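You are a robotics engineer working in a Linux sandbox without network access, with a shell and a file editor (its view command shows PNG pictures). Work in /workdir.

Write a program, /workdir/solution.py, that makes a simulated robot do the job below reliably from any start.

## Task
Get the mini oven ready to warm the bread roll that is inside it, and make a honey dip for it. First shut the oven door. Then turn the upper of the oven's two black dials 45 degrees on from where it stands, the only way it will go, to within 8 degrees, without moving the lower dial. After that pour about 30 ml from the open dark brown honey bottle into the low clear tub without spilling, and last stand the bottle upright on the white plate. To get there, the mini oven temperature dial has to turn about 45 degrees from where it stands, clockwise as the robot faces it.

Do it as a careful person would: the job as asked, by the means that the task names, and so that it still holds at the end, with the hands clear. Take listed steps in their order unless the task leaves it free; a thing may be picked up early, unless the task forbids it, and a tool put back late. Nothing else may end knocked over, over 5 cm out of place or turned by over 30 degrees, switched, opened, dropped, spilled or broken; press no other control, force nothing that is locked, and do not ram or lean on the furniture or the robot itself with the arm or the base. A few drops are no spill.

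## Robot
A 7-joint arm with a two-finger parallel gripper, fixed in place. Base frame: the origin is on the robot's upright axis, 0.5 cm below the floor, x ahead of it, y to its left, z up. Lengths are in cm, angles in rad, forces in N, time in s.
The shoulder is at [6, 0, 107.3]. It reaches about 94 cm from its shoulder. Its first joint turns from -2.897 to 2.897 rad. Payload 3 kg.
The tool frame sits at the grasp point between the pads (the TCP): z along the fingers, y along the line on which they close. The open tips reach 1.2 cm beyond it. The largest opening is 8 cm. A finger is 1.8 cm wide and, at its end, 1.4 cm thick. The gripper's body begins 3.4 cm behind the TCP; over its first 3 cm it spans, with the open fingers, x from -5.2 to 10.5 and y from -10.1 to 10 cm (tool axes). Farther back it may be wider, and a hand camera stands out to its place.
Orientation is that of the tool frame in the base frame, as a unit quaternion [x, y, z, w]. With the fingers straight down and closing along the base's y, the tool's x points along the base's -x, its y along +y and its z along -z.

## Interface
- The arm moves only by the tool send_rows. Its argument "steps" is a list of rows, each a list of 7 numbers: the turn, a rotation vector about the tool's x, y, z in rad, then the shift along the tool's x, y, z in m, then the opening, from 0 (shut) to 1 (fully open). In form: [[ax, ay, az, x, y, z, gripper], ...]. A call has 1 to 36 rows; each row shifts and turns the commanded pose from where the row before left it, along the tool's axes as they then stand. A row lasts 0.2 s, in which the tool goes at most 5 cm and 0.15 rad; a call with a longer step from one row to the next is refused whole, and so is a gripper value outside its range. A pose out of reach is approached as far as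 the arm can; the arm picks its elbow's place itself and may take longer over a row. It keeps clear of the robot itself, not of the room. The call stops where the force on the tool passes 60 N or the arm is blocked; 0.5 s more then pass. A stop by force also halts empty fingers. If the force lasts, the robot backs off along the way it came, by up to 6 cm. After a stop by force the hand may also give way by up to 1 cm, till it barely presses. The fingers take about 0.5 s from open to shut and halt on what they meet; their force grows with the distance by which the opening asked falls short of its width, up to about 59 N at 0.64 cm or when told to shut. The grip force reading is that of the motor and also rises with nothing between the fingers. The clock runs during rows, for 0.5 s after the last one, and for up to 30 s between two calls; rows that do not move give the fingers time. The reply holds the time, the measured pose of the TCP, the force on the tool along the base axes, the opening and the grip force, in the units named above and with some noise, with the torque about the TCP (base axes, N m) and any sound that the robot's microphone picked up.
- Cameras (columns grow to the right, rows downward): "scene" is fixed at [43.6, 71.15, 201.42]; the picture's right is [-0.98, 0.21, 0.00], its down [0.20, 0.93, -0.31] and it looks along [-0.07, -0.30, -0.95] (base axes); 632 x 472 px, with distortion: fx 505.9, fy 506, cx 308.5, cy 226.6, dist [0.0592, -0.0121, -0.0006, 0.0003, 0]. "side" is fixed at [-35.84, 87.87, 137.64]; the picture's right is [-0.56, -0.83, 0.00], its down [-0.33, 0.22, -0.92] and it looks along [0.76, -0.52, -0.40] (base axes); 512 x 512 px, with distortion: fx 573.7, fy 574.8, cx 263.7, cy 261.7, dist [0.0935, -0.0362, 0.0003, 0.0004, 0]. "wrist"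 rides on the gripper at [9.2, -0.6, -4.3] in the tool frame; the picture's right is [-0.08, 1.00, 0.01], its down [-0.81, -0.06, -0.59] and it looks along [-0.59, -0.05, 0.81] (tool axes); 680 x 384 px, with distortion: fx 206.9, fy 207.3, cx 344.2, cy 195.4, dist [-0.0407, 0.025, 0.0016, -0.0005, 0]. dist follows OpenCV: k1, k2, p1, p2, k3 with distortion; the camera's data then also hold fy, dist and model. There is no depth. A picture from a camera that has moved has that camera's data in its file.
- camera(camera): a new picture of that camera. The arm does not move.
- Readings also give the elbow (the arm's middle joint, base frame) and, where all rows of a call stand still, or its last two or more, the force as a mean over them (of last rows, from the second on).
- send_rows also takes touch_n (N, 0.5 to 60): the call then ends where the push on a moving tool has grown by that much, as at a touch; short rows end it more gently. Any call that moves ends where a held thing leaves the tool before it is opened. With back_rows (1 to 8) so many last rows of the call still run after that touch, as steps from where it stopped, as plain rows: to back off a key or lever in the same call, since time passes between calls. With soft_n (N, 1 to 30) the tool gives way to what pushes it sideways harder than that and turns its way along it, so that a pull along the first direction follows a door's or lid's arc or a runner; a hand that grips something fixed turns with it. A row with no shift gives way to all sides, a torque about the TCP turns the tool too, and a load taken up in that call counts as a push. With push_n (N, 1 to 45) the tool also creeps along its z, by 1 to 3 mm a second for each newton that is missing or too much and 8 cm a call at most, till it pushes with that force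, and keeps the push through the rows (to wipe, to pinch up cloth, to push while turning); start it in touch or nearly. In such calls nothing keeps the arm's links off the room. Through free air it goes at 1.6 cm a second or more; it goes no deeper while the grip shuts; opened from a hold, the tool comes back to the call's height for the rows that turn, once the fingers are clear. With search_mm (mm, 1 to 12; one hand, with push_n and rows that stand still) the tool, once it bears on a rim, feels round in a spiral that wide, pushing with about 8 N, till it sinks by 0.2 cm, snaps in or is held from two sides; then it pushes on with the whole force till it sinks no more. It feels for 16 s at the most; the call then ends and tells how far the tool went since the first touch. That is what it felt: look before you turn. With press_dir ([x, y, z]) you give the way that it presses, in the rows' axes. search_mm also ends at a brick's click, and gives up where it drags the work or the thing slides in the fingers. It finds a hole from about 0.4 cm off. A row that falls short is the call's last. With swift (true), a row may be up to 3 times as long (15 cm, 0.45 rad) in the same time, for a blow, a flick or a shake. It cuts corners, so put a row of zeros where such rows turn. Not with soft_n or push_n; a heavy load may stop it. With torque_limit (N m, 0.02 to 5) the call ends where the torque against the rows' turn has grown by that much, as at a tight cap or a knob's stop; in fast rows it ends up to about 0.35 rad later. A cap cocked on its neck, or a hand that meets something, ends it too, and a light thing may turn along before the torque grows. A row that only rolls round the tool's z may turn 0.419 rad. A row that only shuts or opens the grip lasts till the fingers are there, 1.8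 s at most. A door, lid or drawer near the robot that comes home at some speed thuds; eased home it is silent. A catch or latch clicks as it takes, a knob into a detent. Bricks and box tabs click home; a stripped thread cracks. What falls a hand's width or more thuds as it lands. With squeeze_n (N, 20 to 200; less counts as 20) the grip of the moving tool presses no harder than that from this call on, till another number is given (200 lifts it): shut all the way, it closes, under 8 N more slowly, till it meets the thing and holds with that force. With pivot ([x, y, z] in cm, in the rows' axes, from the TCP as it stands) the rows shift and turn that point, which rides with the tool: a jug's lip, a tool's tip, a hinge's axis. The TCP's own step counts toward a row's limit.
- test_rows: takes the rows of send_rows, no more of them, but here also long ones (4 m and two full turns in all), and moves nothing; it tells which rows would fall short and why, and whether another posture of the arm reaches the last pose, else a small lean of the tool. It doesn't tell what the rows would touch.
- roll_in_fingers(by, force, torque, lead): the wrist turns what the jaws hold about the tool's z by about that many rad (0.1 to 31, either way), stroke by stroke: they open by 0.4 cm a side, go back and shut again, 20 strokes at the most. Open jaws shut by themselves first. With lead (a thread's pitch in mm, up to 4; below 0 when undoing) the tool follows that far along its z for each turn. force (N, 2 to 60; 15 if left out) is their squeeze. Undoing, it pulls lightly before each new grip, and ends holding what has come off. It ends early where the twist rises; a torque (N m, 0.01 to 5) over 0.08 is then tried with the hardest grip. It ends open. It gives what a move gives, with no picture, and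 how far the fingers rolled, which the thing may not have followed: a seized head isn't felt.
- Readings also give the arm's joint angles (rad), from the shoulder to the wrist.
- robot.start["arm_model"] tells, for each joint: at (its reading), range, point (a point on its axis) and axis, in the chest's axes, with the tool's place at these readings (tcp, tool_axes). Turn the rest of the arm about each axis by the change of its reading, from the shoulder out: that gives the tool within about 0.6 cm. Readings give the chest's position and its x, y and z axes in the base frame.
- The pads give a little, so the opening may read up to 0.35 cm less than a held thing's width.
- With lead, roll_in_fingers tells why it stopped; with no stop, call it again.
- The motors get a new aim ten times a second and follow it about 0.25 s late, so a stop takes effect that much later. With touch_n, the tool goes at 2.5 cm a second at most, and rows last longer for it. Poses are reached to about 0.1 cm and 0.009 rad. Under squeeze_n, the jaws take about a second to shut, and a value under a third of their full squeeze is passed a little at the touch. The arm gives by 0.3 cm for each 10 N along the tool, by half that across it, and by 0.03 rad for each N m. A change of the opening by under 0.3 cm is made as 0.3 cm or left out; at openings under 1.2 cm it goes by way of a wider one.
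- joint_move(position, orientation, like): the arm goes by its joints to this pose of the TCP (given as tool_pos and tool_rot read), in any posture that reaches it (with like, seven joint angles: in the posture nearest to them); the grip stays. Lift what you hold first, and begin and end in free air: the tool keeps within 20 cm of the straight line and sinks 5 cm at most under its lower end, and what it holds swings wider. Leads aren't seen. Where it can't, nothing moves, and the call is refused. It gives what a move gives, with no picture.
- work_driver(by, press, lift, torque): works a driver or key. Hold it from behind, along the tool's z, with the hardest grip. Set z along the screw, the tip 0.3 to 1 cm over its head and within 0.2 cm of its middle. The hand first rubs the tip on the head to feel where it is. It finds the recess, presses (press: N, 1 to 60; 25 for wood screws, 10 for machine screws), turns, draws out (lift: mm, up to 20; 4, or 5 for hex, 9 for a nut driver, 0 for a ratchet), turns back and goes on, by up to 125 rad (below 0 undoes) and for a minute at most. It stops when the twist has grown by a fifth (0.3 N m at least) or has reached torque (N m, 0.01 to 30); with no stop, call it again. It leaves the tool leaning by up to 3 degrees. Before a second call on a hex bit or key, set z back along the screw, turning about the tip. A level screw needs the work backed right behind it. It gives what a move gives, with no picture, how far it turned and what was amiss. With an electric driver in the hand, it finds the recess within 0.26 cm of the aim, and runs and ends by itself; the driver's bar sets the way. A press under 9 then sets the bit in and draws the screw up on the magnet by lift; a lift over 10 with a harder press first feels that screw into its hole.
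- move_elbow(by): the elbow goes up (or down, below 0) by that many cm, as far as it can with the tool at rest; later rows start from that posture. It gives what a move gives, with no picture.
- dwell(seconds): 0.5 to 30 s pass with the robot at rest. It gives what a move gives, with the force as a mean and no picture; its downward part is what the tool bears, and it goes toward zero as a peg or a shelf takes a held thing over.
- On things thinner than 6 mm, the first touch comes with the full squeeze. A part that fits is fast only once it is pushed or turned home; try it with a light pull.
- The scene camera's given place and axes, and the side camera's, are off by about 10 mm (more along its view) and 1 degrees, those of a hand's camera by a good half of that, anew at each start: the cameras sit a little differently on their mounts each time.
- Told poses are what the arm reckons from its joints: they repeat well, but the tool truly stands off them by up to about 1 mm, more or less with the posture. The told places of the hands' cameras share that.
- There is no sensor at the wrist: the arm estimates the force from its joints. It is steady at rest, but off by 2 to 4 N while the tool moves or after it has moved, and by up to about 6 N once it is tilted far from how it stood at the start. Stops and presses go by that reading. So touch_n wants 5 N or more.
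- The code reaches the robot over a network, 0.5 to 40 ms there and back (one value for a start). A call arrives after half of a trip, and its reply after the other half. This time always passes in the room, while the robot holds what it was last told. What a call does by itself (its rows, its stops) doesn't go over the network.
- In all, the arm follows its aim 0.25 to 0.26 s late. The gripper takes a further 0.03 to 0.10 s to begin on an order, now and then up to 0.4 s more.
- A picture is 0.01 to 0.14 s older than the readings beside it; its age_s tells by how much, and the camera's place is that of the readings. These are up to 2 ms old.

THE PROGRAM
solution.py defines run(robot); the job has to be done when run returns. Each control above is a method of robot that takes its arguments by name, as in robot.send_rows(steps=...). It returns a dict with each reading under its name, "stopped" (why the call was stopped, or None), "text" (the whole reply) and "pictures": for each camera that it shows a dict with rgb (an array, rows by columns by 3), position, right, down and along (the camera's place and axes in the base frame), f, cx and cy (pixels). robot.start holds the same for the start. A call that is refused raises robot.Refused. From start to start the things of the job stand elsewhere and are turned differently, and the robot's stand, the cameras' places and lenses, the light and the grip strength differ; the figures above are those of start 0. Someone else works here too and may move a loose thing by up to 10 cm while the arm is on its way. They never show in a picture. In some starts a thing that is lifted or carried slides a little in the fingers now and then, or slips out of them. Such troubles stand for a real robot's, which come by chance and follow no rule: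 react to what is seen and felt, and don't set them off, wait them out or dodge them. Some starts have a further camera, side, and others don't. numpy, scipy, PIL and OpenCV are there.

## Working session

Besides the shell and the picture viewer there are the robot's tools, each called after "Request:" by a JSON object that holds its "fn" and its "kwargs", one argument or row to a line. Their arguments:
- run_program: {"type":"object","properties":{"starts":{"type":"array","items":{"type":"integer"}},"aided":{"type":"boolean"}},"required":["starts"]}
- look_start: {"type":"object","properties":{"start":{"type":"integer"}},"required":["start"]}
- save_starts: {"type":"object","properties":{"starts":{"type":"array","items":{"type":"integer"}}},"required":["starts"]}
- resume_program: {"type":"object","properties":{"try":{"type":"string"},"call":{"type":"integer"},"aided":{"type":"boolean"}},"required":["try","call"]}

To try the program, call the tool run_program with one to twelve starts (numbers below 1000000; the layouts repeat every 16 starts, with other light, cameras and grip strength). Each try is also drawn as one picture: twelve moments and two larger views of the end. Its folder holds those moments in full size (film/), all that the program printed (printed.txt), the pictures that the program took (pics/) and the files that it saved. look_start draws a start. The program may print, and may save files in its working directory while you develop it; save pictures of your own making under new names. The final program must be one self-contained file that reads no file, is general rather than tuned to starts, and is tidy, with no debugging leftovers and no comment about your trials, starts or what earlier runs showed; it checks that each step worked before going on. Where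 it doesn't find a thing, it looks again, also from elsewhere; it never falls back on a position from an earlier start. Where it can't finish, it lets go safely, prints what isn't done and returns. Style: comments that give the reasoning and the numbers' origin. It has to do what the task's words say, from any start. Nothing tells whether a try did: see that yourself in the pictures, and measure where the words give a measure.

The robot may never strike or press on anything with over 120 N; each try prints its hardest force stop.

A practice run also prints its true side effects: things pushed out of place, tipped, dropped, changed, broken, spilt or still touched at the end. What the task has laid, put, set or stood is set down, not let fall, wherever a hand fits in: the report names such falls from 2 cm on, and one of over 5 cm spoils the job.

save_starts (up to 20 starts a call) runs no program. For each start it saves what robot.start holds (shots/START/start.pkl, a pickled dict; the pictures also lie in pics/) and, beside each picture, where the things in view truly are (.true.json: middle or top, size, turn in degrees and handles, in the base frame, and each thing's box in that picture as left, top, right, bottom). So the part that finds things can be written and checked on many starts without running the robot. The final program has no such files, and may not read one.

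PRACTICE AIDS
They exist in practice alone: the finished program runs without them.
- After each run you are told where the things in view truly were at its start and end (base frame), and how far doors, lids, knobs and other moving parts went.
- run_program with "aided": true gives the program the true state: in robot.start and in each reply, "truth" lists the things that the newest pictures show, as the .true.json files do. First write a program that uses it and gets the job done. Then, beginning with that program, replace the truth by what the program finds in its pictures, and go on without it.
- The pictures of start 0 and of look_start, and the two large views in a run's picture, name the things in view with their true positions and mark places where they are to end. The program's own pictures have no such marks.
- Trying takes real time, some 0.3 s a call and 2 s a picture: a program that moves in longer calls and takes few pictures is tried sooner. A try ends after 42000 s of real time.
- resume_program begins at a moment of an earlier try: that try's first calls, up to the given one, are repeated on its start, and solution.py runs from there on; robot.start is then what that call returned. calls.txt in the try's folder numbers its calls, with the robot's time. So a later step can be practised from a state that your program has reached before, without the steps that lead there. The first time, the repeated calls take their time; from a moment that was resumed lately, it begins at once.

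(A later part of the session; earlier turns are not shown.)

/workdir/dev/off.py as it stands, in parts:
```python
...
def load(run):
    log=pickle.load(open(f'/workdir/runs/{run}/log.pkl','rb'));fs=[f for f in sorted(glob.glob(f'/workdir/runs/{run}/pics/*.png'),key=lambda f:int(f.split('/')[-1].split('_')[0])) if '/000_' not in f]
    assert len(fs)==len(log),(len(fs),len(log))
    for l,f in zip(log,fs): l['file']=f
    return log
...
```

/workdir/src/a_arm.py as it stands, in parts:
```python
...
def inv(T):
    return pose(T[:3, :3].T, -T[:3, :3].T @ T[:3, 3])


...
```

```bash
cd /workdir && cat src/e_task.py
```

```text
# ---------------------------------------------------------------- the job

DIAL_TURN = 45
HONEY = 30
AFTERFLOW = 7.5     # ml that still come after the order to tip back: 0.7 s of the stream, and a last drip
ENOUGH = HONEY - AFTERFLOW / 2      # from here on, pouring once more would end farther off
# In the level bottle the honey's surface is about 60 square cm, with its middle 10 cm behind the lip.
# One degree more lifts that much over the lip.
ML_PER_DEGREE = 60 * 10 * np.radians(1)
TRIES = 5


class Job:
    def __init__(self, robot):
        self.robot, self.arm, self.k = robot, Arm(robot), Kitchen()
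        self.planner = Planner(self.arm, self.k)
        told = robot.start["pictures"]["wrist"]
        self.camera = inv(self.arm.tool) @ pose(aim(told["along"], told["right"]), told["position"])
        self.held = None        # while the bottle is held: its foot in the tool frame
        self.parked = None      # where the hand stood it, as long as it is known to be there still
        self.poured = None      # ml, once the pouring has begun

    # ------------------------------------------------------------ looking

    def picture(self, camera):
        load = NOTHING if self.held is None else bottle_balls(self.held, self.k.scale)
        return Picture(camera, self.robot.camera(camera=camera)["pictures"][camera], self.arm, load)

    def look(self):
        return [self.picture("wrist"), self.picture("scene")]

    def face(self, target, distance, yaw, dip):
        """Turns the hand's camera on the target. False if the arm can't get there."""
        return self.planner.enter([[view_stage(self.k, self.camera, target, distance, yaw, dip)]]) is not None

    def seek(self, finder, what, target, pictures=None):
        """Runs a finder on the pictures, or on new ones; if it fails, looks again from other sides."""
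        views = ((35, 0, 55), (40, -35, 45), (40, 35, 45), (50, 0, 70))
        if not (finder(self.k, pictures or self.look())
                or any(self.face(target, *view) and finder(self.k, self.look()) for view in views)):
            raise Trouble(f"{what} isn't to be seen")

    def find_bottle(self):
        self.seek(find_bottle, "the upright honey bottle", self.k.bottle + 8 * UP)
        if self.parked is not None and np.linalg.norm(level(self.k.bottle - self.parked)) < 0.6:
            self.k.bottle = self.parked     # the hand knows it better than the cameras
        else:
            self.parked = None

    def spot_oven(self):
        """If the arm may be what hides the oven, it draws in and turns aside, high over everything."""
        arm, shoulder = self.arm, self.arm.kin.shoulder
        for _ in range(4):
            if spot_oven(self.k, self.picture("scene"), shoulder):
                return
            drawn_in = pose(arm.tool[:3, :3], shoulder + 35 * unit(level(arm.tool[:3, 3] - shoulder)) + 28 * UP)
            arm.move(drawn_in, turned(drawn_in, -0.4 * UP, shoulder))
        raise Trouble("the oven isn't to be seen")

    def survey(self):
        """Finds all the things. Since their shapes and the fingers' places are known, views from
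        several sides also tell how the cameras really sit, which takes the error from 1 cm to 0.2."""
        k = self.k
        self.arm.jaws(8)
        self.spot_oven()
        self.face(k.at([8, -5, 8]), 50, 0, 50)
        pictures, rough = self.look(), k.hinge
        find_fingers(k, pictures[:1])
        self.seek(find_oven, "the oven", k.at([8, -5, 8]), pictures[:1])
        k.scene = np.r_[0, 0, 0, (k.hinge - rough) @ pictures[1].told[:3, :3]]
        for target, view in (([0, -5, 8], (38, -20, 42)), ([45, -3, 0], (42, 20, 52)), ([45, -3, 0], (42, -25, 50))):
            self.face(k.at(target), *view)
            pictures.append(self.picture("wrist"))
        free, outlines = dict(OVEN_FREEDOM, scale=0.03, **CAMERA_FREEDOM), [oven_with_door, finger_outline]
        fit(k, free, outlines, pictures, (8, 6, 4, 3))
        self.seek(find_plate, "the white plate", k.at([60, 0, 0]), pictures)
        self.seek(find_tub, "the tub", k.at([45, -5, 0]), pictures)
        self.seek(find_toaster, "the toaster, which the hand has to pass,", k.at([45, 5, 5]), pictures)
        self.seek(find_bottle, "the honey bottle", k.at([20, -5, 5]), pictures)
        self.face(k.tub, 30, -10, 55)
        pictures.append(self.picture("wrist"))
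        fit(k, dict(free, plate=1, tub=1, bottle=1), outlines + [plate_outline, tub_outline, bottle_outline], pictures)
        k.bottle = k.ground(k.bottle)

    def approach(self, choices, what):
        """Swings to the start of the best of several chains of stages, and gives its first way. If there is
        none, it goes by a place high in front of the oven, and as the last resort makes do with less room."""
        planner = self.planner
        for planner.least in (planner.LEAST, planner.LEAST, planner.BAREST):
            way = planner.enter(choices)
            if way:
                return way
            self.face(self.k.at([20, -5, 8]), 42, 0, 65)
        raise Trouble(f"the arm has no clear way to {what}")

    def onward(self, stage):
        """The best way of doing a stage from the arm's present posture, or None."""
        planner = self.planner
        for planner.least in (planner.LEAST, planner.BAREST):
            plans = planner.search([stage], False)
            if plans:
                return plans[0][2]
        return None

    # ------------------------------------------------------------ the oven

    def shut_door(self):
        arm, k = self.arm, self.k
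        for _ in range(TRIES):
            arm.jaws(0)
            _, out, below, *arc, away, up = self.approach([[door_stage(k)]], "the oven door").poses
            arm.move(out, below)
            if arm.try_move(*arc, step=1.3):
                arm.try_move(shifted(arc[-1], k.oven[:3, 1]), step=0.3, touch_n=15)     # home, into its catch
                arm.move(away, up)
            else:
                arm.move(shifted(arm.tool, -7 * k.oven[:3, 1]))
            arm.jaws(8)
            self.face(k.at([8, 0, 12]), 32, 0, 42)
            self.seek(find_door, "the oven door", k.at([0, -5, 10]))
            if k.door < 2:
                k.door = 0.0
                return
        raise Trouble("the door doesn't stay shut")

    def read_dial(self):
        for view in ((20, 0, 30), (17, -15, 25), (22, 15, 35)):
            if self.face(self.k.at(DIAL), *view):
                angle = dial_angle(self.k, self.picture("wrist"), DIAL)
                if angle is not None:
                    return angle
        raise Trouble("the dial's mark isn't to be seen")

    def turn_dial(self):
        """The bottle stands in the hand's way, and has to come out of its corner for pouring anyway,
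        so it is first moved in front of the shut door."""
        arm, k = self.arm, self.k
        self.park()
        before, left = self.read_dial(), DIAL_TURN
        for _ in range(TRIES):
            arm.jaws(DIAL_OPENING)
            _, near, grip, end, *leave = self.approach([[dial_stage(k, left)]], "the dial").poses
            arm.move(near)
            arm.move(grip, step=0.5)
            arm.jaws(0, squeeze=30)
            if not (abs(arm.width - 2 * DIAL_RADIUS * k.scale) < 0.5 and arm.try_move(end, turn=0.05)):
                leave = [backed(arm.tool, 3), shifted(backed(arm.tool, 6), 6 * UP)]
            arm.jaws(DIAL_OPENING)
            arm.move(*leave)
            arm.jaws(8)
            # The fin looks the same after half a turn. The reading is good to 2 degrees of the 8 allowed.
            left = (before + DIAL_TURN - self.read_dial() + 90) % 180 - 90
            if abs(left) < 6:
                return
        raise Trouble("the dial doesn't follow the hand")

    # ------------------------------------------------------------ the bottle

    def carry(self, *poses, **options):
        """A move with the bottle in the hand."""
        width = self.arm.width
        arrived = self.arm.try_move(*poses, **options)
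        if "left the tool" in (self.arm.reply["stopped"] or "") or self.arm.width < width - 1:
            self.let_go()
            raise Slipped("the bottle keeps slipping out of the fingers")
        if not arrived:
            raise Trouble(f"the arm was stopped with the bottle ({self.arm.reply['stopped']})")

    def let_go(self):
        """Opens the hand and takes it away from the bottle, back before up."""
        arm = self.arm
        if self.held is not None:
            self.k.bottle, self.held = self.k.ground((arm.tool @ self.held)[:3, 3]), None
        arm.jaws(8)
        arm.move(backed(arm.tool, 6), shifted(backed(arm.tool, 8), 8 * UP), step=1.5)

    def pick(self, grips, height, later):
        """Takes the bottle in one of the grips, such that the stage given by later can follow.
        False if the bottle was elsewhere than thought or the jaws didn't get it."""
        arm, k = self.arm, self.k
        planned = k.bottle
        way = self.approach([[pick_stage(k, grip, height), later(grip.held(k))] for grip in grips], "the bottle")
        (high, near, _, *lift), (grip, yaw) = way.poses, way.detail
        self.find_bottle()
        if np.linalg.norm(k.bottle - planned) > 0.6:
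            return False
        arm.jaws(grip.opening)
        arm.move(near)
        at = grip.tool(k, k.bottle, yaw)
        if bottle_is_there(k, self.look()):
            # If the pads catch the collar the jaws stay too wide: then they try a little higher.
            for higher in (0, 0.35, 0.7):
                arm.move(shifted(at, higher * UP), step=0.5)
                arm.jaws(0, squeeze=20)
                if abs(arm.width - grip.width * k.scale) < 0.35:
                    arm.jaws(0)
                    self.held, self.parked = inv(arm.tool) @ at @ grip.held(k), None
                    self.carry(*(shifted(T, higher * UP) for T in lift), step=1.5)
                    return True
                arm.jaws(grip.opening)
        arm.move(near, high, step=1.5)
        arm.jaws(8)
        self.parked = None
        self.find_bottle()
        return False

    def set_down(self, poses):
        """The bottle may have slid down in the fingers, so the last stretch goes by touch."""
        arm, k = self.arm, self.k
        *over, at, back, up = poses
        self.carry(*over, step=2)
        if arm.try_move(shifted(at, -1.5 * UP), step=0.15, touch_n=8):
            raise Trouble("the bottle found nothing to stand on")
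        k.bottle, self.held = k.ground((arm.tool @ self.held)[:3, 3]), None
        arm.jaws(min(arm.width + 2, 8))
        arm.move(shifted(back, arm.tool[:3, 3] - at[:3, 3]), up, step=2)
        arm.jaws(8)

    def put_by_door(self, height):
        way = self.onward(place_stage(self.k, self.held, self.k.at(PARKING), height))
        if not way:
            raise Trouble("the arm has no clear way to set the bottle down")
        self.set_down(way.poses)

    def park(self):
        """Stands the bottle in front of the door. The jaws centre it as they do so, which gives
        its place closely enough for the tight grip on its waist."""
        k = self.k
        for _ in range(2 * TRIES):
            self.find_bottle()
            if self.parked is not None:
                return
            spot = k.at(PARKING)
            height = spot[2] + HOVER if k.local(k.bottle)[0] < k.step else carry_height(k)
            with suppress(Slipped):
                if self.pick(NECK_GRIPS, height, lambda held: place_stage(k, held, spot, height)):
                    self.put_by_door(height)
                    self.parked = k.bottle
        raise Trouble("the bottle can't be got hold of")

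    def check_counter(self):
        """The tub and the plate may have been moved since they were last seen."""
        k = self.k
        self.face(k.tub, 32, -25, 50)
        pictures = self.look()
        self.seek(find_plate, "the white plate", k.plate, pictures)
        self.seek(find_tub, "the tub", k.tub, pictures)

    def watch_flow(self, heap):
        """Looks four times a second, which is every 2 ml, till the heap stops growing or the afterflow
        will make up the rest. The honey needs about a second to get to the floor."""
        amounts = [heap.ml]
        self.arm.rest(0.5)
        while len(amounts) < 5 or amounts[-1] > amounts[-4] + 0.5:
            amounts.append(heap.measure(self.picture("scene")))
            if amounts[-1] > max(HONEY - AFTERFLOW, amounts[0] + 1):
                return
            time.sleep(0.2)

    def dose(self, way, heap):
        """Honey that is tilted slowly hangs back and then comes all at once. So the bottle nods: it tips
        briskly, a little farther each time, and tips back when the flow ends or the tub has enough.
        If the honey has run well and two nods then show no more, it isn't poured on blindly."""
        tilt, idle, self.poured = FIRST_TILT, 0, 0.0
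        while self.poured < ENOUGH and tilt < LAST_TILT and idle < 2:
            self.carry(tilted(self.k, self.held, *way.detail, tilt))
            self.watch_flow(heap)
            self.carry(tilted(self.k, self.held, *way.detail, tilt - 10))
            if heap.ml:
                self.arm.rest(1.5)      # for the last drip
                heap.measure(self.picture("scene"))
            idle += HONEY / 3 < heap.ml < self.poured + 0.5
            self.poured = heap.ml
            tilt += np.clip((HONEY - self.poured) / ML_PER_DEGREE, 0.5, 1.5)    # the arm is true to 0.5 degrees

    def pour(self, wary):
        """Brings the bottle over the tub, pours, and takes it back to the lane. If wary, it doesn't pour
        unless the scene camera makes out the tub under the lip."""
        k = self.k
        way = self.onward(pour_stage(k, self.held))
        if way:
            self.carry(*way.poses[:len(TILTS) + 1], step=2)
            picture, now = self.picture("scene"), replace(k, bottle=None)
            if not wary or find_tub(now, [picture]) and np.linalg.norm(now.tub - k.tub) < 1.2:
                self.dose(way, Heap(k, picture))
            self.carry(*way.poses[-len(TILTS) - 1:], step=1.5)

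    def pour_honey(self):
        k, doubted = self.k, None
        for _ in range(2 * TRIES):
            self.check_counter()
            # The clear tub is faint from afar. If it was doubted and is there after all, the close look counts.
            wary = doubted is None or np.linalg.norm(k.tub - doubted) > 1
            self.face(k.bottle + 10 * UP, 30, 0, 50)
            self.park()
            with suppress(Slipped):
                if self.pick([WAIST_GRIP], carry_height(k), lambda held: pour_stage(k, held)):
                    self.pour(wary)
                    doubted = k.tub
                    self.put_by_door(carry_height(k))
            if self.poured is not None:
                if self.poured < ENOUGH:
                    raise Trouble(f"only {self.poured:.0f} ml of honey are to be seen in the tub")
                return
        raise Trouble("the bottle can't be brought over the tub")

    def onto_plate(self, held):
        return place_stage(self.k, held, self.k.ground(self.k.plate), carry_height(self.k))

    def put_on_plate(self):
        """It looks twice on the way, and follows the plate if that has been moved. Where this grip
        can't follow, the bottle goes back, to be taken another way."""
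        k = self.k
        for _ in range(TRIES):
            planned, way = k.plate, self.onward(self.onto_plate(self.held))
            if not way:
                break
            for stop in way.poses[:2]:
                self.carry(stop, step=2)
                if find_plate(k, self.look()) and np.linalg.norm(k.plate - planned) > 1:
                    break
            else:
                return self.set_down(way.poses[2:])
        return self.put_by_door(carry_height(k))

    def stand_on_plate(self):
        """A level hand can't get down onto the plate, so the bottle goes there by its neck."""
        k = self.k
        self.find_bottle()
        for _ in range(2 * TRIES):
            self.check_counter()
            with suppress(Slipped):
                if self.pick(NECK_GRIPS, carry_height(k), self.onto_plate):
                    self.put_on_plate()
            self.face(k.bottle + 6 * UP, 35, -15, 50)
            self.seek(find_plate, "the white plate", k.plate)
            self.find_bottle()
            if np.linalg.norm(level(k.bottle - k.plate)) < 2.5:
                return
        raise Trouble("the bottle doesn't come to stand on the plate")

    def give_up(self):
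        """Leaves the bottle standing, and the hand open and off what it was at."""
        with suppress(Trouble, self.robot.Refused):
            if self.held is not None:
                self.put_by_door(carry_height(self.k))
            self.arm.jaws(8)
            self.arm.try_move(backed(self.arm.tool, 4), touch_n=10)


def run(robot):
    job = Job(robot)
    steps = [("find the things", job.survey), ("shut the oven door", job.shut_door),
             ("turn the upper dial", job.turn_dial), ("pour the honey", job.pour_honey),
             ("stand the bottle on the plate", job.stand_on_plate)]
    for done, (_, step) in enumerate(steps):
        try:
            step()
        except (Trouble, robot.Refused) as trouble:
            job.give_up()
            print(f"Stopped: {trouble}. Not done: {', '.join(name for name, _ in steps[done:])}.")
            return
    print(f"Done, with about {job.poured:.0f} ml of honey in the tub.")
```

```bash
cd /workdir && ls runs/021_start227 && cat runs/021_start227/printed.txt | tail -30 && cat runs/021_start227/dev.txt | cut -c1-250 | tail -100
```

```text
calls.txt
dev.txt
film
film.png
log.pkl
pics
printed.txt
solution.py
start.pkl
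Stopped: the arm was stopped with the bottle (stopped in row 18: the force on the tool passed its limit at 81 N (the readings are from after the stop); the commanded pose is now the measured one). Not done: pour the honey, stand the bottle on the plate.
  swing dev 0.01 len 2.02 t 5.5
find_oven 3 True 0.76/0.61 [0. 0. 0.] 
  swing dev 0.06 len 0.68 t 2.6
  swing dev 0.03 len 1.25 t 2.9
  swing dev 0.01 len 0.99 t 2.7
find_plate 6 True 0.84/0.00 [64.1 -1.   1.9] [-3. -0.  1.]
find_tub 6 True 0.65/0.17 [ 41.6 -10.1   1.9] [-2.  0.  1.]
find_toaster 6 True 0.83/0.54 [43.4 16.   1.9] 
find_bottle 6 True 0.74/0.44 [26.1 -6.7 -2.2] [-1.  0.  1.]
  swing dev 0.01 len 0.25 t 9.3
  jaws 0.0 /s 0.00 48.8 [0.1, -0.2, 0.4]
  swing dev 0.00 len 0.92 t 3.3
approach the oven door (0, 0, 5) 30.0 0.5
  swing dev 0.00 len 1.43 t 3.5
find_door 9 True 0.65/0.42  0.6
  swing dev 0.04 len 0.77 t 3.5
find_plate 11 True 0.94/0.18 [63.8 -1.   2. ] [-3. -1.  1.]
find_tub 11 True 0.76/0.27 [ 41.5 -10.    2. ] [-2. -0.  1.]
  swing dev 0.01 len 0.39 t 2.5
find_bottle 13 True 0.80/0.58 [26.  -6.6 -2.2] [-1. -0. -1.]
  swing dev 0.00 len 0.20 t 11.7
approach the bottle (Grip(pitch=10, opening=7.0, low=15.3, short=0.0, flipped=False, width=3.15), -18) 64.2 0.5
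find_bottle 15 True 0.87/0.47 [25.9 -6.7 -2.2] [-1. -1. -1.]
find_bottle 17 True 0.84/0.44 [25.9 -6.7 -2.2] [-1. -1. -1.]
  jaws 3.15 /s 3.15 20.9 [-0.5, -0.4, 1.9]
  jaws 3.12 /s 3.12 63.9 [-1.5, -0.7, 1.7]
onward 0 0.5
find_bottle 19 True 0.86/0.00 [-0.1 -9.9 -2.2] [-1.  0. -1.]
  swing dev 0.08 len 0.47 t 8.1
approach the bottle (Grip(pitch=3, opening=8.0, low=6.3, short=0.55, flipped=False, width=7.15), 0) 99.3 0.5
find_bottle 21 True 0.80/0.00 [-0.  -9.9 -2.2] [-0.  0. -1.]
find_bottle 23 True 0.73/0.00 [ -0.  -10.   -2.2] [ 0. -0. -1.]
  jaws 7.15 /s 7.14 18.1 [0.0, 0.7, 2.2]
  jaws 6.92 /s 6.91 56.8 [0.2, 0.7, 2.3]
onward (-45, -1, 18) 0.5
find_tub 24 True 0.72/0.30 [44.5 -7.7  2. ] [-4.  2.  1.]
onward 0 0.5
onward 0 0.5
```

```bash
cd /workdir && cat runs/021_start227/calls.txt | cut -c1-260 | tail -25; cat dev/hook.py dev/ends2.py
```

```text
40 78.0 s send_rows
41 81.6 s send_rows
42 86.0 s send_rows
43 87.3 s send_rows
44 89.9 s send_rows
45 91.2 s send_rows
46 91.2 s camera
47 91.2 s camera
48 99.3 s joint_move
49 99.3 s camera
50 99.3 s camera
51 101.2 s send_rows
52 102.6 s send_rows
53 102.6 s camera
54 102.6 s camera
55 106.0 s send_rows
56 107.7 s send_rows
57 108.8 s send_rows
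58 111.3 s send_rows
59 119.6 s send_rows
60 120.8 s send_rows
61 120.8 s camera
62 128.0 s send_rows
63 132.3 s send_rows
64 135.2 s send_rows


import pickle
np.set_printoptions(precision=2, suppress=True, linewidth=200)
Base=Job;base_run=run;OUT=open('dev.txt','w')
def note(*a): print(*a,file=OUT,flush=True)
def foot(t): return np.array([*t["centre"][:2], t["foot_top_z"][0]])
class Job(Base):
    def __init__(s,robot):
        global J;J=s
        Base.__init__(s,robot);s.log=[];s.tr={};s.tag='';s.truth(robot.start)
        sw=s.arm.swing
        def swing(g,q):
            t=s.arm.reply['time'];q0=s.arm.joints;sw(g,q);note('  swing dev %.2f len %.2f t %.1f'%(np.abs(s.arm.joints-q).max(),np.abs(q0-q).max(),s.arm.reply['time']-t))
        s.arm.swing=swing
        jw=s.arm.jaws
        def jaws(w,squeeze=200):
            jw(w,squeeze)
            if w==0: note('  jaws',s.arm.width,'/s %.2f'%(s.arm.width/s.k.scale),s.arm.reply['grip_force'],s.arm.reply['force'])
        s.arm.jaws=jaws
    def truth(s,r):
        for t in r.get('truth') or []:
            o=s.tr.get(t['name'])
            if t['name']=='side plate' and o and np.linalg.norm(np.subtract(t['centre'],o['centre']))>13: continue
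            s.tr[t['name']]=t
    def picture(s,c):
        import sys
        load = NOTHING if s.held is None else bottle_balls(s.held, s.k.scale)
        r=s.robot.camera(camera=c);s.truth(r);f=sys._getframe(1);tag=[]
        while f.f_code.co_name!='run': tag.append(f.f_code.co_name);f=f.f_back
        s.log.append(dict(tag=s.tag or '.'.join(t for t in tag[::-1] if t not in('look','seek')),cam=c,tool=s.arm.tool,width=s.arm.width,joints=s.arm.joints,truth=dict(s.tr),time=s.arm.reply['time'],held=s.held,force=s.arm.reply.get('mean force'),k=dict(vars(s.k))))
        return Picture(c,r["pictures"][c],s.arm,load)
    def approach(s,c,what):
        w=Base.approach(s,c,what);note('approach',what,w.detail,s.arm.reply['time'],s.planner.least[0]);return w
    def onward(s,c):
        w=Base.onward(s,c);note('onward',w and w.detail,s.planner.least[0]);return w
    def let_go(s):
        print('SLIP',s.arm.reply['time'],s.arm.reply['stopped'],s.arm.width,s.k.local((s.arm.tool@s.held)[:3,3]));Base.let_go(s)
DEBUG=[];_sup=support;_min=minimize;_meas=Heap.measure
def support(k,d,p):
    r=_sup(k,d,p);DEBUG.append((r,k));return r
def minimize(*a,**k):
    global FUN
    r=_min(*a,**k);FUN=r.fun;return r
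def meas(h,p):
    r=_meas(h,p);J.log[-1]['k']=dict(vars(h.k));t=np.degrees(np.arccos((J.arm.tool@J.held)[2,2]));J.log[-1]['tag']='dose %.1f %.0f'%(t,h.ml)
    note('  dose %.1f ml %.1f'%(t,h.ml),False,'vis %.2f f %.2f'%(h.in_view(p).mean(),J.arm.reply['mean force'][2]));return r
Heap.measure=meas
def wrap(name,field,true):
    f=globals()[name]
    def g(k,ps):
        DEBUG.clear();r=f(k,ps);sc,tr=[d[0] for d in DEBUG],[d[1] for d in DEBUG];t=J.tr.get(true);v=getattr(k,field)
        other=max([a for a,b in zip(sc,tr) if not r or np.linalg.norm(getattr(b,field)-v)>1],default=0)
        e=(10*(v-foot(t))@k.oven[:3,:3]).round() if t and r else np.round(v,1) if field=='door' else ''
        note(name,len(J.log),r,'%.2f/%.2f'%(max(sc,default=0),other),k.local(v).round(1) if r and field!='door' else '',e)
        if not r: print('MISS',name,len(J.log))
        return r
    globals()[name]=g
for a in (('find_bottle','bottle','honey bottle'),('find_tub','tub','portion tub'),('find_plate','plate','side plate'),('find_door','door',''),('find_toaster','toaster',''),('find_oven','hinge','')): wrap(*a)
_da=dial_angle
def dial_angle(k,p,c):
    r=_da(k,p,c);t=J.tr.get('mini oven door');e=''
    if t: u=unit(t['axis']);e=(10*(k.at(DIAL)-t['pivot']-np.column_stack([u,np.cross(UP,u),UP])@[18.1,-.35,17.05]*J.tr['side plate']['size'][0]/20)@k.oven[:3,:3]).round()
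    note('dial',r,FUN,e);return r
def run(robot):
    pickle.dump(dict(robot.start),open('start.pkl','wb'))
    try: base_run(robot)
    finally: pickle.dump(J.log,open('log.pkl','wb'))

import time
def low_stage(k,camera,yaws):
    ways=[]
    for yaw,dip,roll,dist in itertools.product(yaws,(1,5,10),(-90,-135,90,135,180),(15,18,22)):
        z=k.axes(yaw,dip)[:,2];C=pose(aim(z,np.cross(z,UP))@rot([0,0,np.radians(roll)]),k.tub+0.8*UP-dist*z)
        T=C@inv(camera);ways.append(Way([shifted(T,14*UP),T,shifted(T,14*UP)],0.25*dip+0.15*dist+0.03*abs(yaw-yaws[0]),(yaw,dip,roll,dist)))
    return ways,[Leg()]*3
def meas(h,p):
    r=_meas(h,p);J.log[-1]['k']=dict(vars(h.k));t=np.degrees(np.arccos((J.arm.tool@J.held)[2,2]));J.log[-1]['tag']='dose %.1f %.1f'%(t,h.ml);return r
Heap.measure=meas

def watch_flow(s,h):
    n=len(s.log);m=h.ml;Base.watch_flow(s,h);note('nod',s.log[-1]['tag'].split()[1],'%.1f:'%m,*[l['tag'].split()[2] for l in s.log[n:]])
Job.watch_flow=watch_flow
def stand(s):
    print('ml %.1f'%s.poured)
    s.face(s.k.tub,22,-10,75);s.tag='top0';s.picture('wrist');s.picture('scene');s.tag='low0'
    for yaws in ((0,15,-15,30,-30),(-55,-70,-40),(55,70,40)):
        try: w=s.approach([[low_stage(s.k,s.camera,yaws)]],'tub')
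        except Trouble: continue
        s.arm.move(w.poses[1],step=2);s.picture('wrist');s.arm.move(w.poses[2])
Job.stand_on_plate=stand
Job.turn_dial=lambda s:None
```

```bash
cd /workdir && cat src/a_arm.py src/d_ways.py
```

```text
"""Shuts the mini oven, turns its upper dial 45 degrees clockwise, pours 30 ml of honey into
the tub, and stands the bottle on the white plate.

Things are found by fitting their outlines to the pictures of the hand's camera and the scene
camera. Each stage can be done in many ways, and a model of the arm and the kitchen picks the
one that leaves most room. Each step is checked in new pictures, and repeated if need be.

Lengths are in cm. Poses are 4 x 4 matrices in the base frame unless told otherwise.
"""
import itertools
import time
from contextlib import suppress
from dataclasses import dataclass, field, replace

import cv2
import numpy as np
from scipy import ndimage
from scipy.optimize import minimize
from scipy.spatial.transform import Rotation

UP = np.array([0.0, 0.0, 1.0])


class Trouble(Exception):
    """A step can't be done, or its check says that it didn't work."""


class Slipped(Trouble):
    """The bottle has left the fingers."""


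# ---------------------------------------------------------------- poses

def unit(v):
    v = np.asarray(v, float)
    return v / np.linalg.norm(v, axis=-1, keepdims=True)


def level(v):
    """The horizontal part of a vector."""
    return np.asarray(v, float) * (1, 1, 0)


def rot(vec):
    return cv2.Rodrigues(np.asarray(vec, float))[0]


def rotvec(R):
    return Rotation.from_matrix(R).as_rotvec()


def pose(R, p):
    T = np.eye(4)
    T[:3, :3], T[:3, 3] = R, p
    return T


def inv(T):
    return pose(T[:3, :3].T, -T[:3, :3].T @ T[:3, 3])


def apply(T, points):
    return np.asarray(points, float) @ T[:3, :3].T + T[:3, 3]


def shifted(T, by):
    return pose(T[:3, :3], T[:3, 3] + by)


def backed(T, by):
    """The pose drawn back along the fingers."""
    return shifted(T, -by * T[:3, 2])


def turned(T, vec, about):
    R = rot(vec)
    return pose(R @ T[:3, :3], about + R @ (T[:3, 3] - about))


def aim(z, x):
    """Axes with the given z, and with x as near to the given one as can be."""
    z = unit(z)
    x = unit(np.asarray(x, float) - np.dot(x, z) * z)
    return np.column_stack([x, np.cross(z, x), z])


def facing(yaw, pitch):
    """Tool axes in the oven's frame: camera on top, fingers toward the oven,
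    then swung left by yaw and dipped by pitch (degrees)."""
    return rot(UP * np.radians(yaw)) @ rot([-np.radians(pitch), 0, 0]) @ aim([0, 1, 0], UP)


# ---------------------------------------------------------------- the arm

class Kinematics:
    """The arm's joint model, worked for many postures at once."""

    def __init__(self, start):
        model = start["arm_model"]
        chest = pose(np.array(start["chest axes"]).T, start["chest position"])
        self.zero = np.array(model["at"])
        self.low, self.high = np.array(model["range"]).T
        self.points = apply(chest, model["point"])
        self.axes = unit(np.array(model["axis"]) @ chest[:3, :3].T)
        x, _, z = model["tool_axes"]
        self.tool = pose(chest[:3, :3] @ aim(z, x), apply(chest, model["tcp"]))
        self.shoulder = self.points[1]

    def forward(self, q):
        """Tool axes, TCP, and a point and an axis for each joint."""
        q = np.atleast_2d(q)
        R, t = np.tile(np.eye(3), (len(q), 1, 1)), np.zeros((len(q), 3))
        points, axes = np.empty((2, len(q), 7, 3))
        for j in range(7):
            points[:, j], axes[:, j] = R @ self.points[j] + t, R @ self.axes[j]
            K = np.cross(np.eye(3), self.axes[j])
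            a = (q[:, j] - self.zero[j])[:, None, None]
            R = R @ (np.eye(3) + np.sin(a) * K + (1 - np.cos(a)) * (K @ K))
            t = points[:, j] - R @ self.points[j]
        return R @ self.tool[:3, :3], R @ self.tool[:3, 3] + t, points, axes

    def solve(self, q, R_goal, p_goal, rounds):
        """Least joint motion toward the goal, which is how the arm follows rows.
        Gives the postures and what is still missing (1 = 1 rad or 30 cm)."""
        for done in range(rounds + 1):
            R, p, points, axes = self.forward(q)
            miss = np.hstack([(p_goal - p) / 30, rotvec(R_goal @ R.transpose(0, 2, 1))])
            if done == rounds:
                return q, np.linalg.norm(miss, axis=1)
            Jt = np.concatenate([np.cross(axes, p[:, None] - points) / 30, axes], 2)
            damped = Jt.transpose(0, 2, 1) @ Jt + 1e-3 * np.eye(6)
            step = (Jt @ np.linalg.solve(damped, miss[..., None]))[..., 0]
            step *= np.minimum(1, 0.5 / (np.abs(step).max(1, keepdims=True) + 1e-9))
            q = np.clip(q + step, self.low, self.high)

    def margin(self, q):
        return np.minimum(q - self.low, self.high - q).min(-1)


class Arm:
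    """Moves the tool through poses given in the base frame."""

    def __init__(self, robot):
        self.robot = robot
        self.kin = Kinematics(robot.start)
        self.reply = robot.start
        self.opening = 1.0

    @property
    def tool(self):
        return pose(Rotation.from_quat(self.reply["tool_rot"]).as_matrix(), self.reply["tool_pos"])

    @property
    def joints(self):
        return np.array(self.reply["joint angles"])

    @property
    def width(self):
        return self.reply["width"]

    def rows(self, poses, step, turn):
        rows, at = [], self.tool
        for goal in poses:
            spin, shift = rotvec(at[:3, :3].T @ goal[:3, :3]), goal[:3, 3] - at[:3, 3]
            n = int(max(np.linalg.norm(shift) / step, np.linalg.norm(spin) / turn)) + 1
            for k in range(n):
                axes = at[:3, :3] @ rot(spin * k / n)
                rows.append((spin / n).tolist() + (axes.T @ shift / n / 100).tolist() + [self.opening])
            at = goal
        return rows

    def try_move(self, *poses, step=3.0, turn=0.1, **options):
        """Straight through the poses, at most step cm and turn rad a row, and 36 rows a call. False if stopped."""
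        rows = self.rows(poses, step, turn)
        for k in range(0, len(rows), 36):
            self.reply = self.robot.send_rows(steps=rows[k:k + 36], **options)
            if self.reply["stopped"]:
                return False
        return True

    def move(self, *poses, **options):
        """A move through free air: it has to arrive, within several times the arm's told accuracy."""
        if not self.try_move(*poses, **options):
            raise Trouble(f"the arm was stopped on its way ({self.reply['stopped']})")
        miss = inv(self.tool) @ poses[-1]
        if np.linalg.norm(miss[:3, 3]) > 1.0 or np.linalg.norm(rotvec(miss[:3, :3])) > 0.06:
            raise Trouble("the arm fell short of a pose")

    def swing(self, goal, posture):
        self.reply = self.robot.joint_move(
            position=goal[:3, 3].tolist(), like=posture.tolist(),
            orientation=Rotation.from_matrix(goal[:3, :3]).as_quat().tolist())
        if self.reply["stopped"]:
            raise Trouble(f"the arm was stopped on its way ({self.reply['stopped']})")

    def jaws(self, width, squeeze=200):
        """Three still rows cover the half second that the fingers take. A squeeze of 200 is no limit."""
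        self.opening = width / 8
        self.reply = self.robot.send_rows(steps=[[0] * 6 + [self.opening]] * 3, squeeze_n=squeeze)

    def rest(self, seconds):
        self.reply = self.robot.dwell(seconds=seconds)


# ---------------------------------------------------------------- ways of doing each stage

DIAL_OPENING = 5.0      # 1 cm a side round the dial
PARKING = np.array([0, -10, OVEN_LOW[2]])   # the spot that the open door has kept free
LANE = -11.5            # the line along the counter on which the bottle travels
HOVER = 2.2             # a low carry, with room for the bottle to slide down in the fingers
TILTS = (0, 20, 35, 50, 70)         # degrees, on the way to the tub
FIRST_TILT, LAST_TILT = 78, 105     # at which the bottle runs if over half full, and if all but empty


def view_stage(k, camera, target, distance, yaw, dip):
    """The hand camera looks at the target from about that distance and direction."""
    ways = []
    squint = np.degrees(np.arccos(camera[2, 2]))
    for swing, steeper, farther in itertools.product((0, -15, 15, -30, 30, -50, 50), (0, 12, 25), (0, 8)):
        R = k.axes(yaw + swing, dip + steeper - squint)
        place = target - R @ (camera[:3, 3] + (distance + farther) * camera[:3, 2])
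        ways.append(Way([pose(R, place)], 0.015 * abs(swing) + 0.02 * steeper + 0.04 * farther))
    return ways, [Leg()]


def door_stage(k):
    """The shut fingers go under the handle like a fork and carry it along its arc. They dip
    more and more, so that they end up pushing it, and the hand stays off the glass."""
    def under_bar(angle, yaw, pitch, along):
        R = k.axes(0, pitch) @ rot([np.radians(yaw), 0, 0])
        return pose(R, k.at(door_turn(angle) @ BAR + (along, 0, 0)) - R @ [0.9 + BAR_RADIUS, 0, -0.8])

    ways = []
    angles = np.linspace(k.door, 0, 15)
    inward = k.oven[:3, 1]
    for (yaw, along), pitch in itertools.product(((-8, -7), (0, 0), (0, 7), (12, 8), (22, 8)), (5, 15, 25)):
        arc = [under_bar(a, yaw, np.interp(a, (20, 88), (45, pitch)), along) for a in angles]
        below = shifted(arc[0], -2 * arc[0][:3, 0])
        out = shifted(below, -7 * inward)
        away = shifted(arc[-1], -6 * inward)
        ways.append(Way([shifted(out, 14 * UP), out, below, *arc, away, shifted(away, 8 * UP)],
                        0.02 * abs(yaw) + 0.01 * abs(pitch - 10) + 0.01 * abs(along), (yaw, along, pitch)))
    tips = finger_balls(0)
    return ways, [Leg(tips)] * 3 + [Leg(NOTHING, door=a) for a in angles] + [Leg(NOTHING, door=0)] * 2


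def dial_stage(k, sweep):
    """The pads take the dial's round drum, so the hand may come from any side and slant,
    as long as it closes across the dial's axis. It then turns about that axis."""
    axis, centre = k.oven[:3, 1], k.at(DIAL)
    ways = []
    for roll, slant in itertools.product(range(-180, 180, 15), range(-40, 41, 10)):
        # The nearest corner of the finger tips stays 0.3 cm off the drum's foot.
        stand_off = 1.2 * np.cos(np.radians(slant)) + 0.9 * abs(np.sin(np.radians(slant))) + 0.3
        grip = turned(pose(k.axes(0, slant), centre - stand_off * axis), axis * np.radians(roll), centre)
        end = turned(grip, axis * np.radians(sweep), centre)
        if grip[2, 2] < 0.01:
            ways.append(Way([shifted(backed(grip, 6), 6 * UP), backed(grip, 3), grip,
                             end, backed(end, 3), shifted(backed(end, 6), 6 * UP)], 0.005 * abs(slant), (roll, slant)))
    tips = finger_balls(DIAL_OPENING)
    return ways, [Leg(tips), Leg(tips, ("dial",))] + [Leg(NOTHING, ("dial",))] * 3 + [Leg(tips, ("dial",))]


@dataclass
class Grip:
    """A hold on the upright bottle, with the fingers closing level."""
    pitch: float
    opening: float = 7.0
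    low: float = 15.3       # height on the bottle of the fingers' lowest corner
    short: float = 0.0      # the TCP stops this far before the bottle's axis
    flipped: bool = False   # camera underneath
    width: float = 3.15     # what the shut jaws read

    def tool(self, k, foot, yaw):
        """The tool's pose when the bottle stands at foot."""
        corner = 1.2 * np.sin(np.radians(self.pitch)) + 0.9 * np.cos(np.radians(self.pitch))
        place = foot + (self.low * k.scale + corner) * UP - self.short * k.axes(yaw, 0)[:, 2]
        return pose(k.axes(yaw, self.pitch) @ rot([0, 0, np.pi * self.flipped]), place)

    def held(self, k):
        """The bottle's foot in the tool frame, with y ahead of the hand and z toward the mouth."""
        return inv(self.tool(k, k.bottle, 0)) @ pose(k.oven[:3, :3], k.bottle)


# The neck, just over its paper collar, is easy to take even in a corner, but honey would run
# over the fingers there. For pouring, the bottle is held by its waist, which leaves the open
# jaws 0.4 cm a side, with the palm as near to it.
NECK_GRIPS = (Grip(10), Grip(30), Grip(55),
              # Narrow ones, for the gap between the oven and the toaster.
              Grip(3, 4.4, short=0.5), Grip(70, 4.6, flipped=True), Grip(86, 4.6, flipped=True))
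WAIST_GRIP = Grip(3, 8.0, low=6.3, short=0.55, width=7.15)


def carry_height(k):
    """Of the bottle's foot: just over the tub."""
    return max(k.tub[2] + TUB_HEIGHT * k.scale, k.at(OVEN_LOW)[2]) + 2.5


def in_lane(k, x, height):
    """The bottle travels over the counter's front, where it clears the handle, dials and lever."""
    return level(k.at([x, LANE, 0])) + height * UP


def standing(k, held, foot, yaw):
    """The tool's pose with the held bottle upright and its foot there."""
    return pose(k.oven[:3, :3] @ rot(UP * np.radians(yaw)), foot) @ inv(held)


def pick_stage(k, grip, height):
    """Takes the bottle, and brings its foot out into the lane at the given height. It keeps off the
    step between the counters, and if it stands beside the oven, it leaves the oven's side as it rises."""
    x, y, _ = k.local(k.bottle)
    out_x = k.step - BODY_RADIUS - 2
    if y < OVEN_LOW[1] - BODY_RADIUS:
        out_x = min(x, out_x)
    lift = k.oven[:3, :3] @ (np.clip(out_x - x, -0.8, 0.8), 0.15 * (LANE - y), 1)
    held, ways = grip.held(k), []
    for yaw in range(-60, 91, 6):
        at = standing(k, held, k.bottle, yaw)
        out = [standing(k, held, in_lane(k, out_x, z), yaw) for z in (k.bottle[2] + HOVER, height)]
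        ways.append(Way([shifted(backed(at, 10), 10 * UP), backed(at, 5), at, shifted(at, lift), *out],
                        grip.short + 0.01 * abs(yaw), (grip, yaw)))
    tips, bottle = finger_balls(grip.opening), bottle_balls(held, k.scale)
    return ways, [Leg(tips)] * 2 + [Leg(tips, ("bottle",))] * 2 + [Leg(bottle, ("bottle",))] * 2


def tilted(k, held, yaw, side, height, tilt):
    """The tool's pose with the bottle tilted and its lip over the tub. The bottle tips sideways,
    onto a finger, so that its weight can't twist it in the jaws. The lip comes over the tub
    and down to the given height as the foot swings up. It stays a little off the middle, so that the
    honey reaches the far wall last and can be seen spreading till the end."""
    upright, toward = k.oven[:3, :3] @ rot(UP * np.radians(yaw)), np.array([side, 0.0, 0.0])
    R = upright @ rot(np.cross(UP, toward) * np.radians(tilt))
    carried = carry_height(k) - k.tub[2] + BOTTLE_HEIGHT * k.scale
    lip = (k.tub - upright @ (side * np.interp(tilt, (0, 50), (8, 0.3)), 0.8, 0)
           + UP * np.interp(tilt, (20, 50, 70), (carried, 20, height)))
    return pose(R, lip - R @ (NECK_RADIUS * toward + BOTTLE_HEIGHT * UP) * k.scale) @ inv(held)


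def pour_stage(k, held):
    """From the lane to the tub, through the whole tilt and back. The bottle blinds the hand's camera,
    so the side and the height are chosen such that the scene camera sees into the tub."""
    lane = standing(k, held, in_lane(k, OVEN_HIGH[0], carry_height(k)), -20)
    tilts = (*TILTS, 90, LAST_TILT, *TILTS[::-1])
    ways = [Way([lane] + [tilted(k, held, *way, tilt) for tilt in tilts] + [lane], 0.15 * (way[2] - 12), way)
            for way in itertools.product(range(-90, 46, 15), (-1, 1), (12, 14, 16, 18))]
    bottle, floor = bottle_balls(held, k.scale), around(k, k.tub, TUB_FLOOR, 0.5)
    floor = floor[np.linalg.norm(floor - k.tub, axis=1) < TUB_FLOOR]
    return ways, [Leg(bottle, ("bottle",), watched=floor if tilt == 90 else None) for tilt in (0, *tilts, 0)]


def place_stage(k, held, foot, height):
    """Carries the bottle along the lane and over a spot, lowers it onto it, and takes the hand away.
    It leaves the lane a little before the plate, so that it doesn't hide the plate from there."""
    stop, ways = min(k.local(foot)[0], k.local(k.plate)[0] - 12), []
    for yaw in range(-90, 91, 15):
        at = standing(k, held, foot, yaw)
        ways.append(Way([standing(k, held, in_lane(k, stop, height), yaw),
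                         shifted(at, (height - foot[2]) * UP), shifted(at, HOVER * UP), at,
                         backed(at, 5), shifted(backed(at, 8), 12 * UP)], 0, yaw))
    bottle = bottle_balls(held, k.scale)
    return ways, ([Leg(bottle, ("bottle",))] * 2 + [Leg(bottle, ("bottle", "plate"))]
                  + [Leg(finger_balls(8), ("bottle",))] * 3)
```

View /workdir/runs/021_start227/film.png

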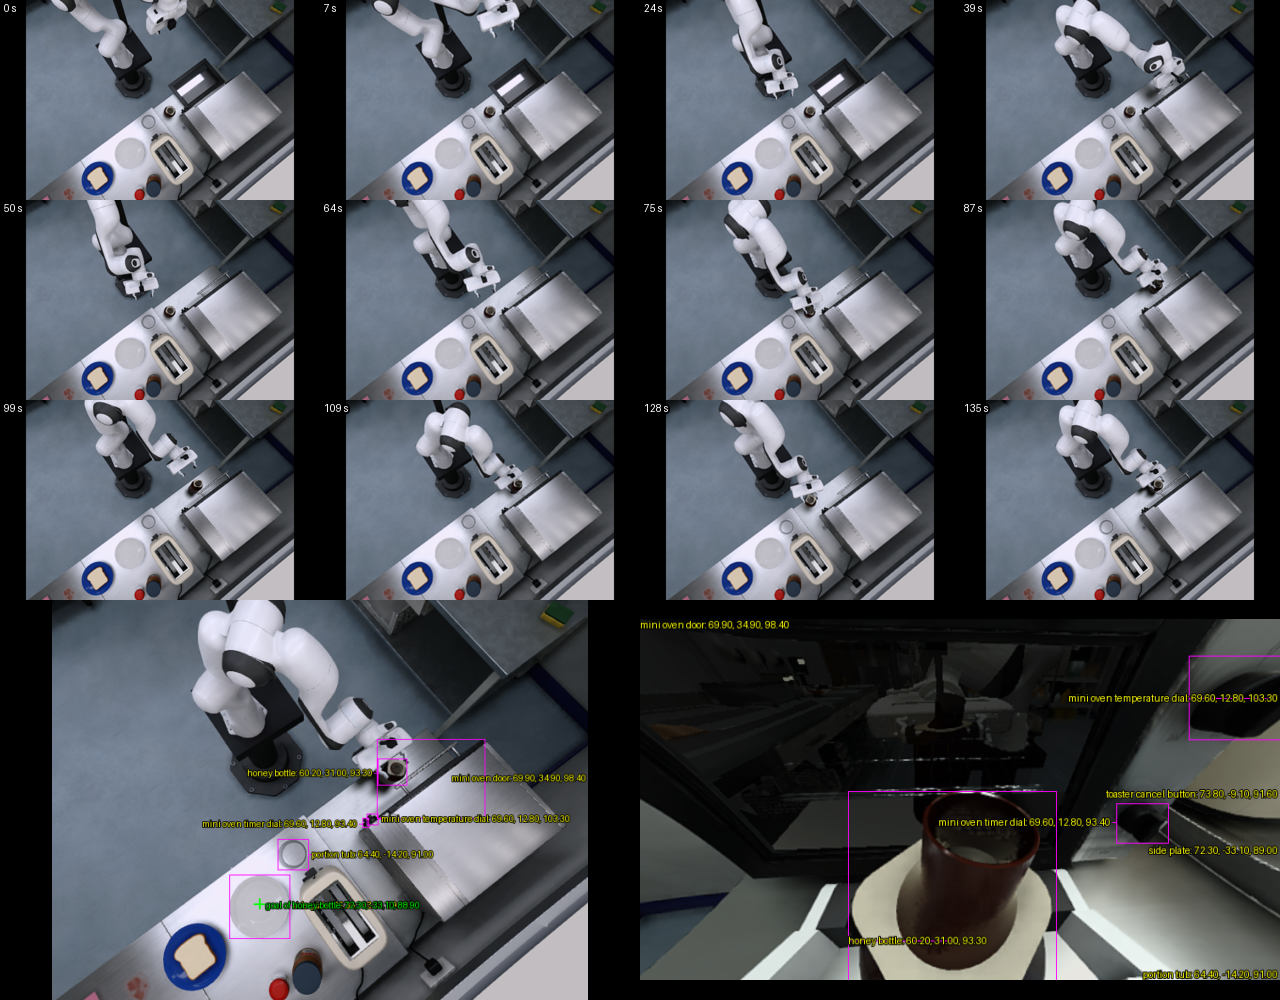

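```bash
cd /workdir && cat > /tmp/a.py <<'E'
import pickle,numpy as np,sys
np.set_printoptions(precision=2,suppress=True,linewidth=200)
import glob
for r in sorted(glob.glob('runs/01[1-9]_*/log.pkl')+glob.glob('runs/02*/log.pkl')):
    try: L=pickle.load(open(r,'rb'))
    except Exception as e: print(r,e);continue
    out=[];last=None
    for i,l in enumerate(L):
        if l.get('held') is None or 'honey bottle' not in l['truth']: last=None;continue
        t=l['truth']['honey bottle'];T=l['tool']@l['held']
        try: s=l['k']['scale']
        except: continue
        d=(np.linalg.inv(T)@np.r_[t['centre'],1])[:3]-[0,0,8.85*s]
        if last is None or np.abs(d-last).max()>0.5:
            if np.abs(d).max()>0.6: out.append('%d w%.2f %s'%(i,l['width']/s,d.round(1)))
            last=d
    if out: print(r.split('/')[1],' | '.join(out[:5]))
E
python3 /tmp/a.py; ls runs/021_start227/pics | tail -5
```

```text
016_start101 27 w7.07 [-0.   0.1 -0.6]
016_start104 53 w3.10 [ 0.2 -0.  -0.7]
016_start110 58 w3.09 [-0.  -0.1 -1.8]
017_start103 71 w3.12 [-0.   0.  -1.1]
017_start125 54 w3.17 [ 0.1 -0.  -0.6]
017_start8 27 w7.08 [ 0.   0.3 -2. ]
020_start220 23 w7.22 [ 0.1  0.5 -2.1] | 57 w7.14 [-0.   0.6 -1.5] | 126 w7.11 [-0.   0.2 -1. ]
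020_start223 69 w7.25 [ 0.1  0.5 -2.5] | 86 w7.12 [ 0.   0.5 -0.9]
021_start227 23 w6.66 [-0.1 -0.3 -6.4]
064_wrist.png
065_scene.json
065_scene.png
074_scene.json
074_scene.png
```

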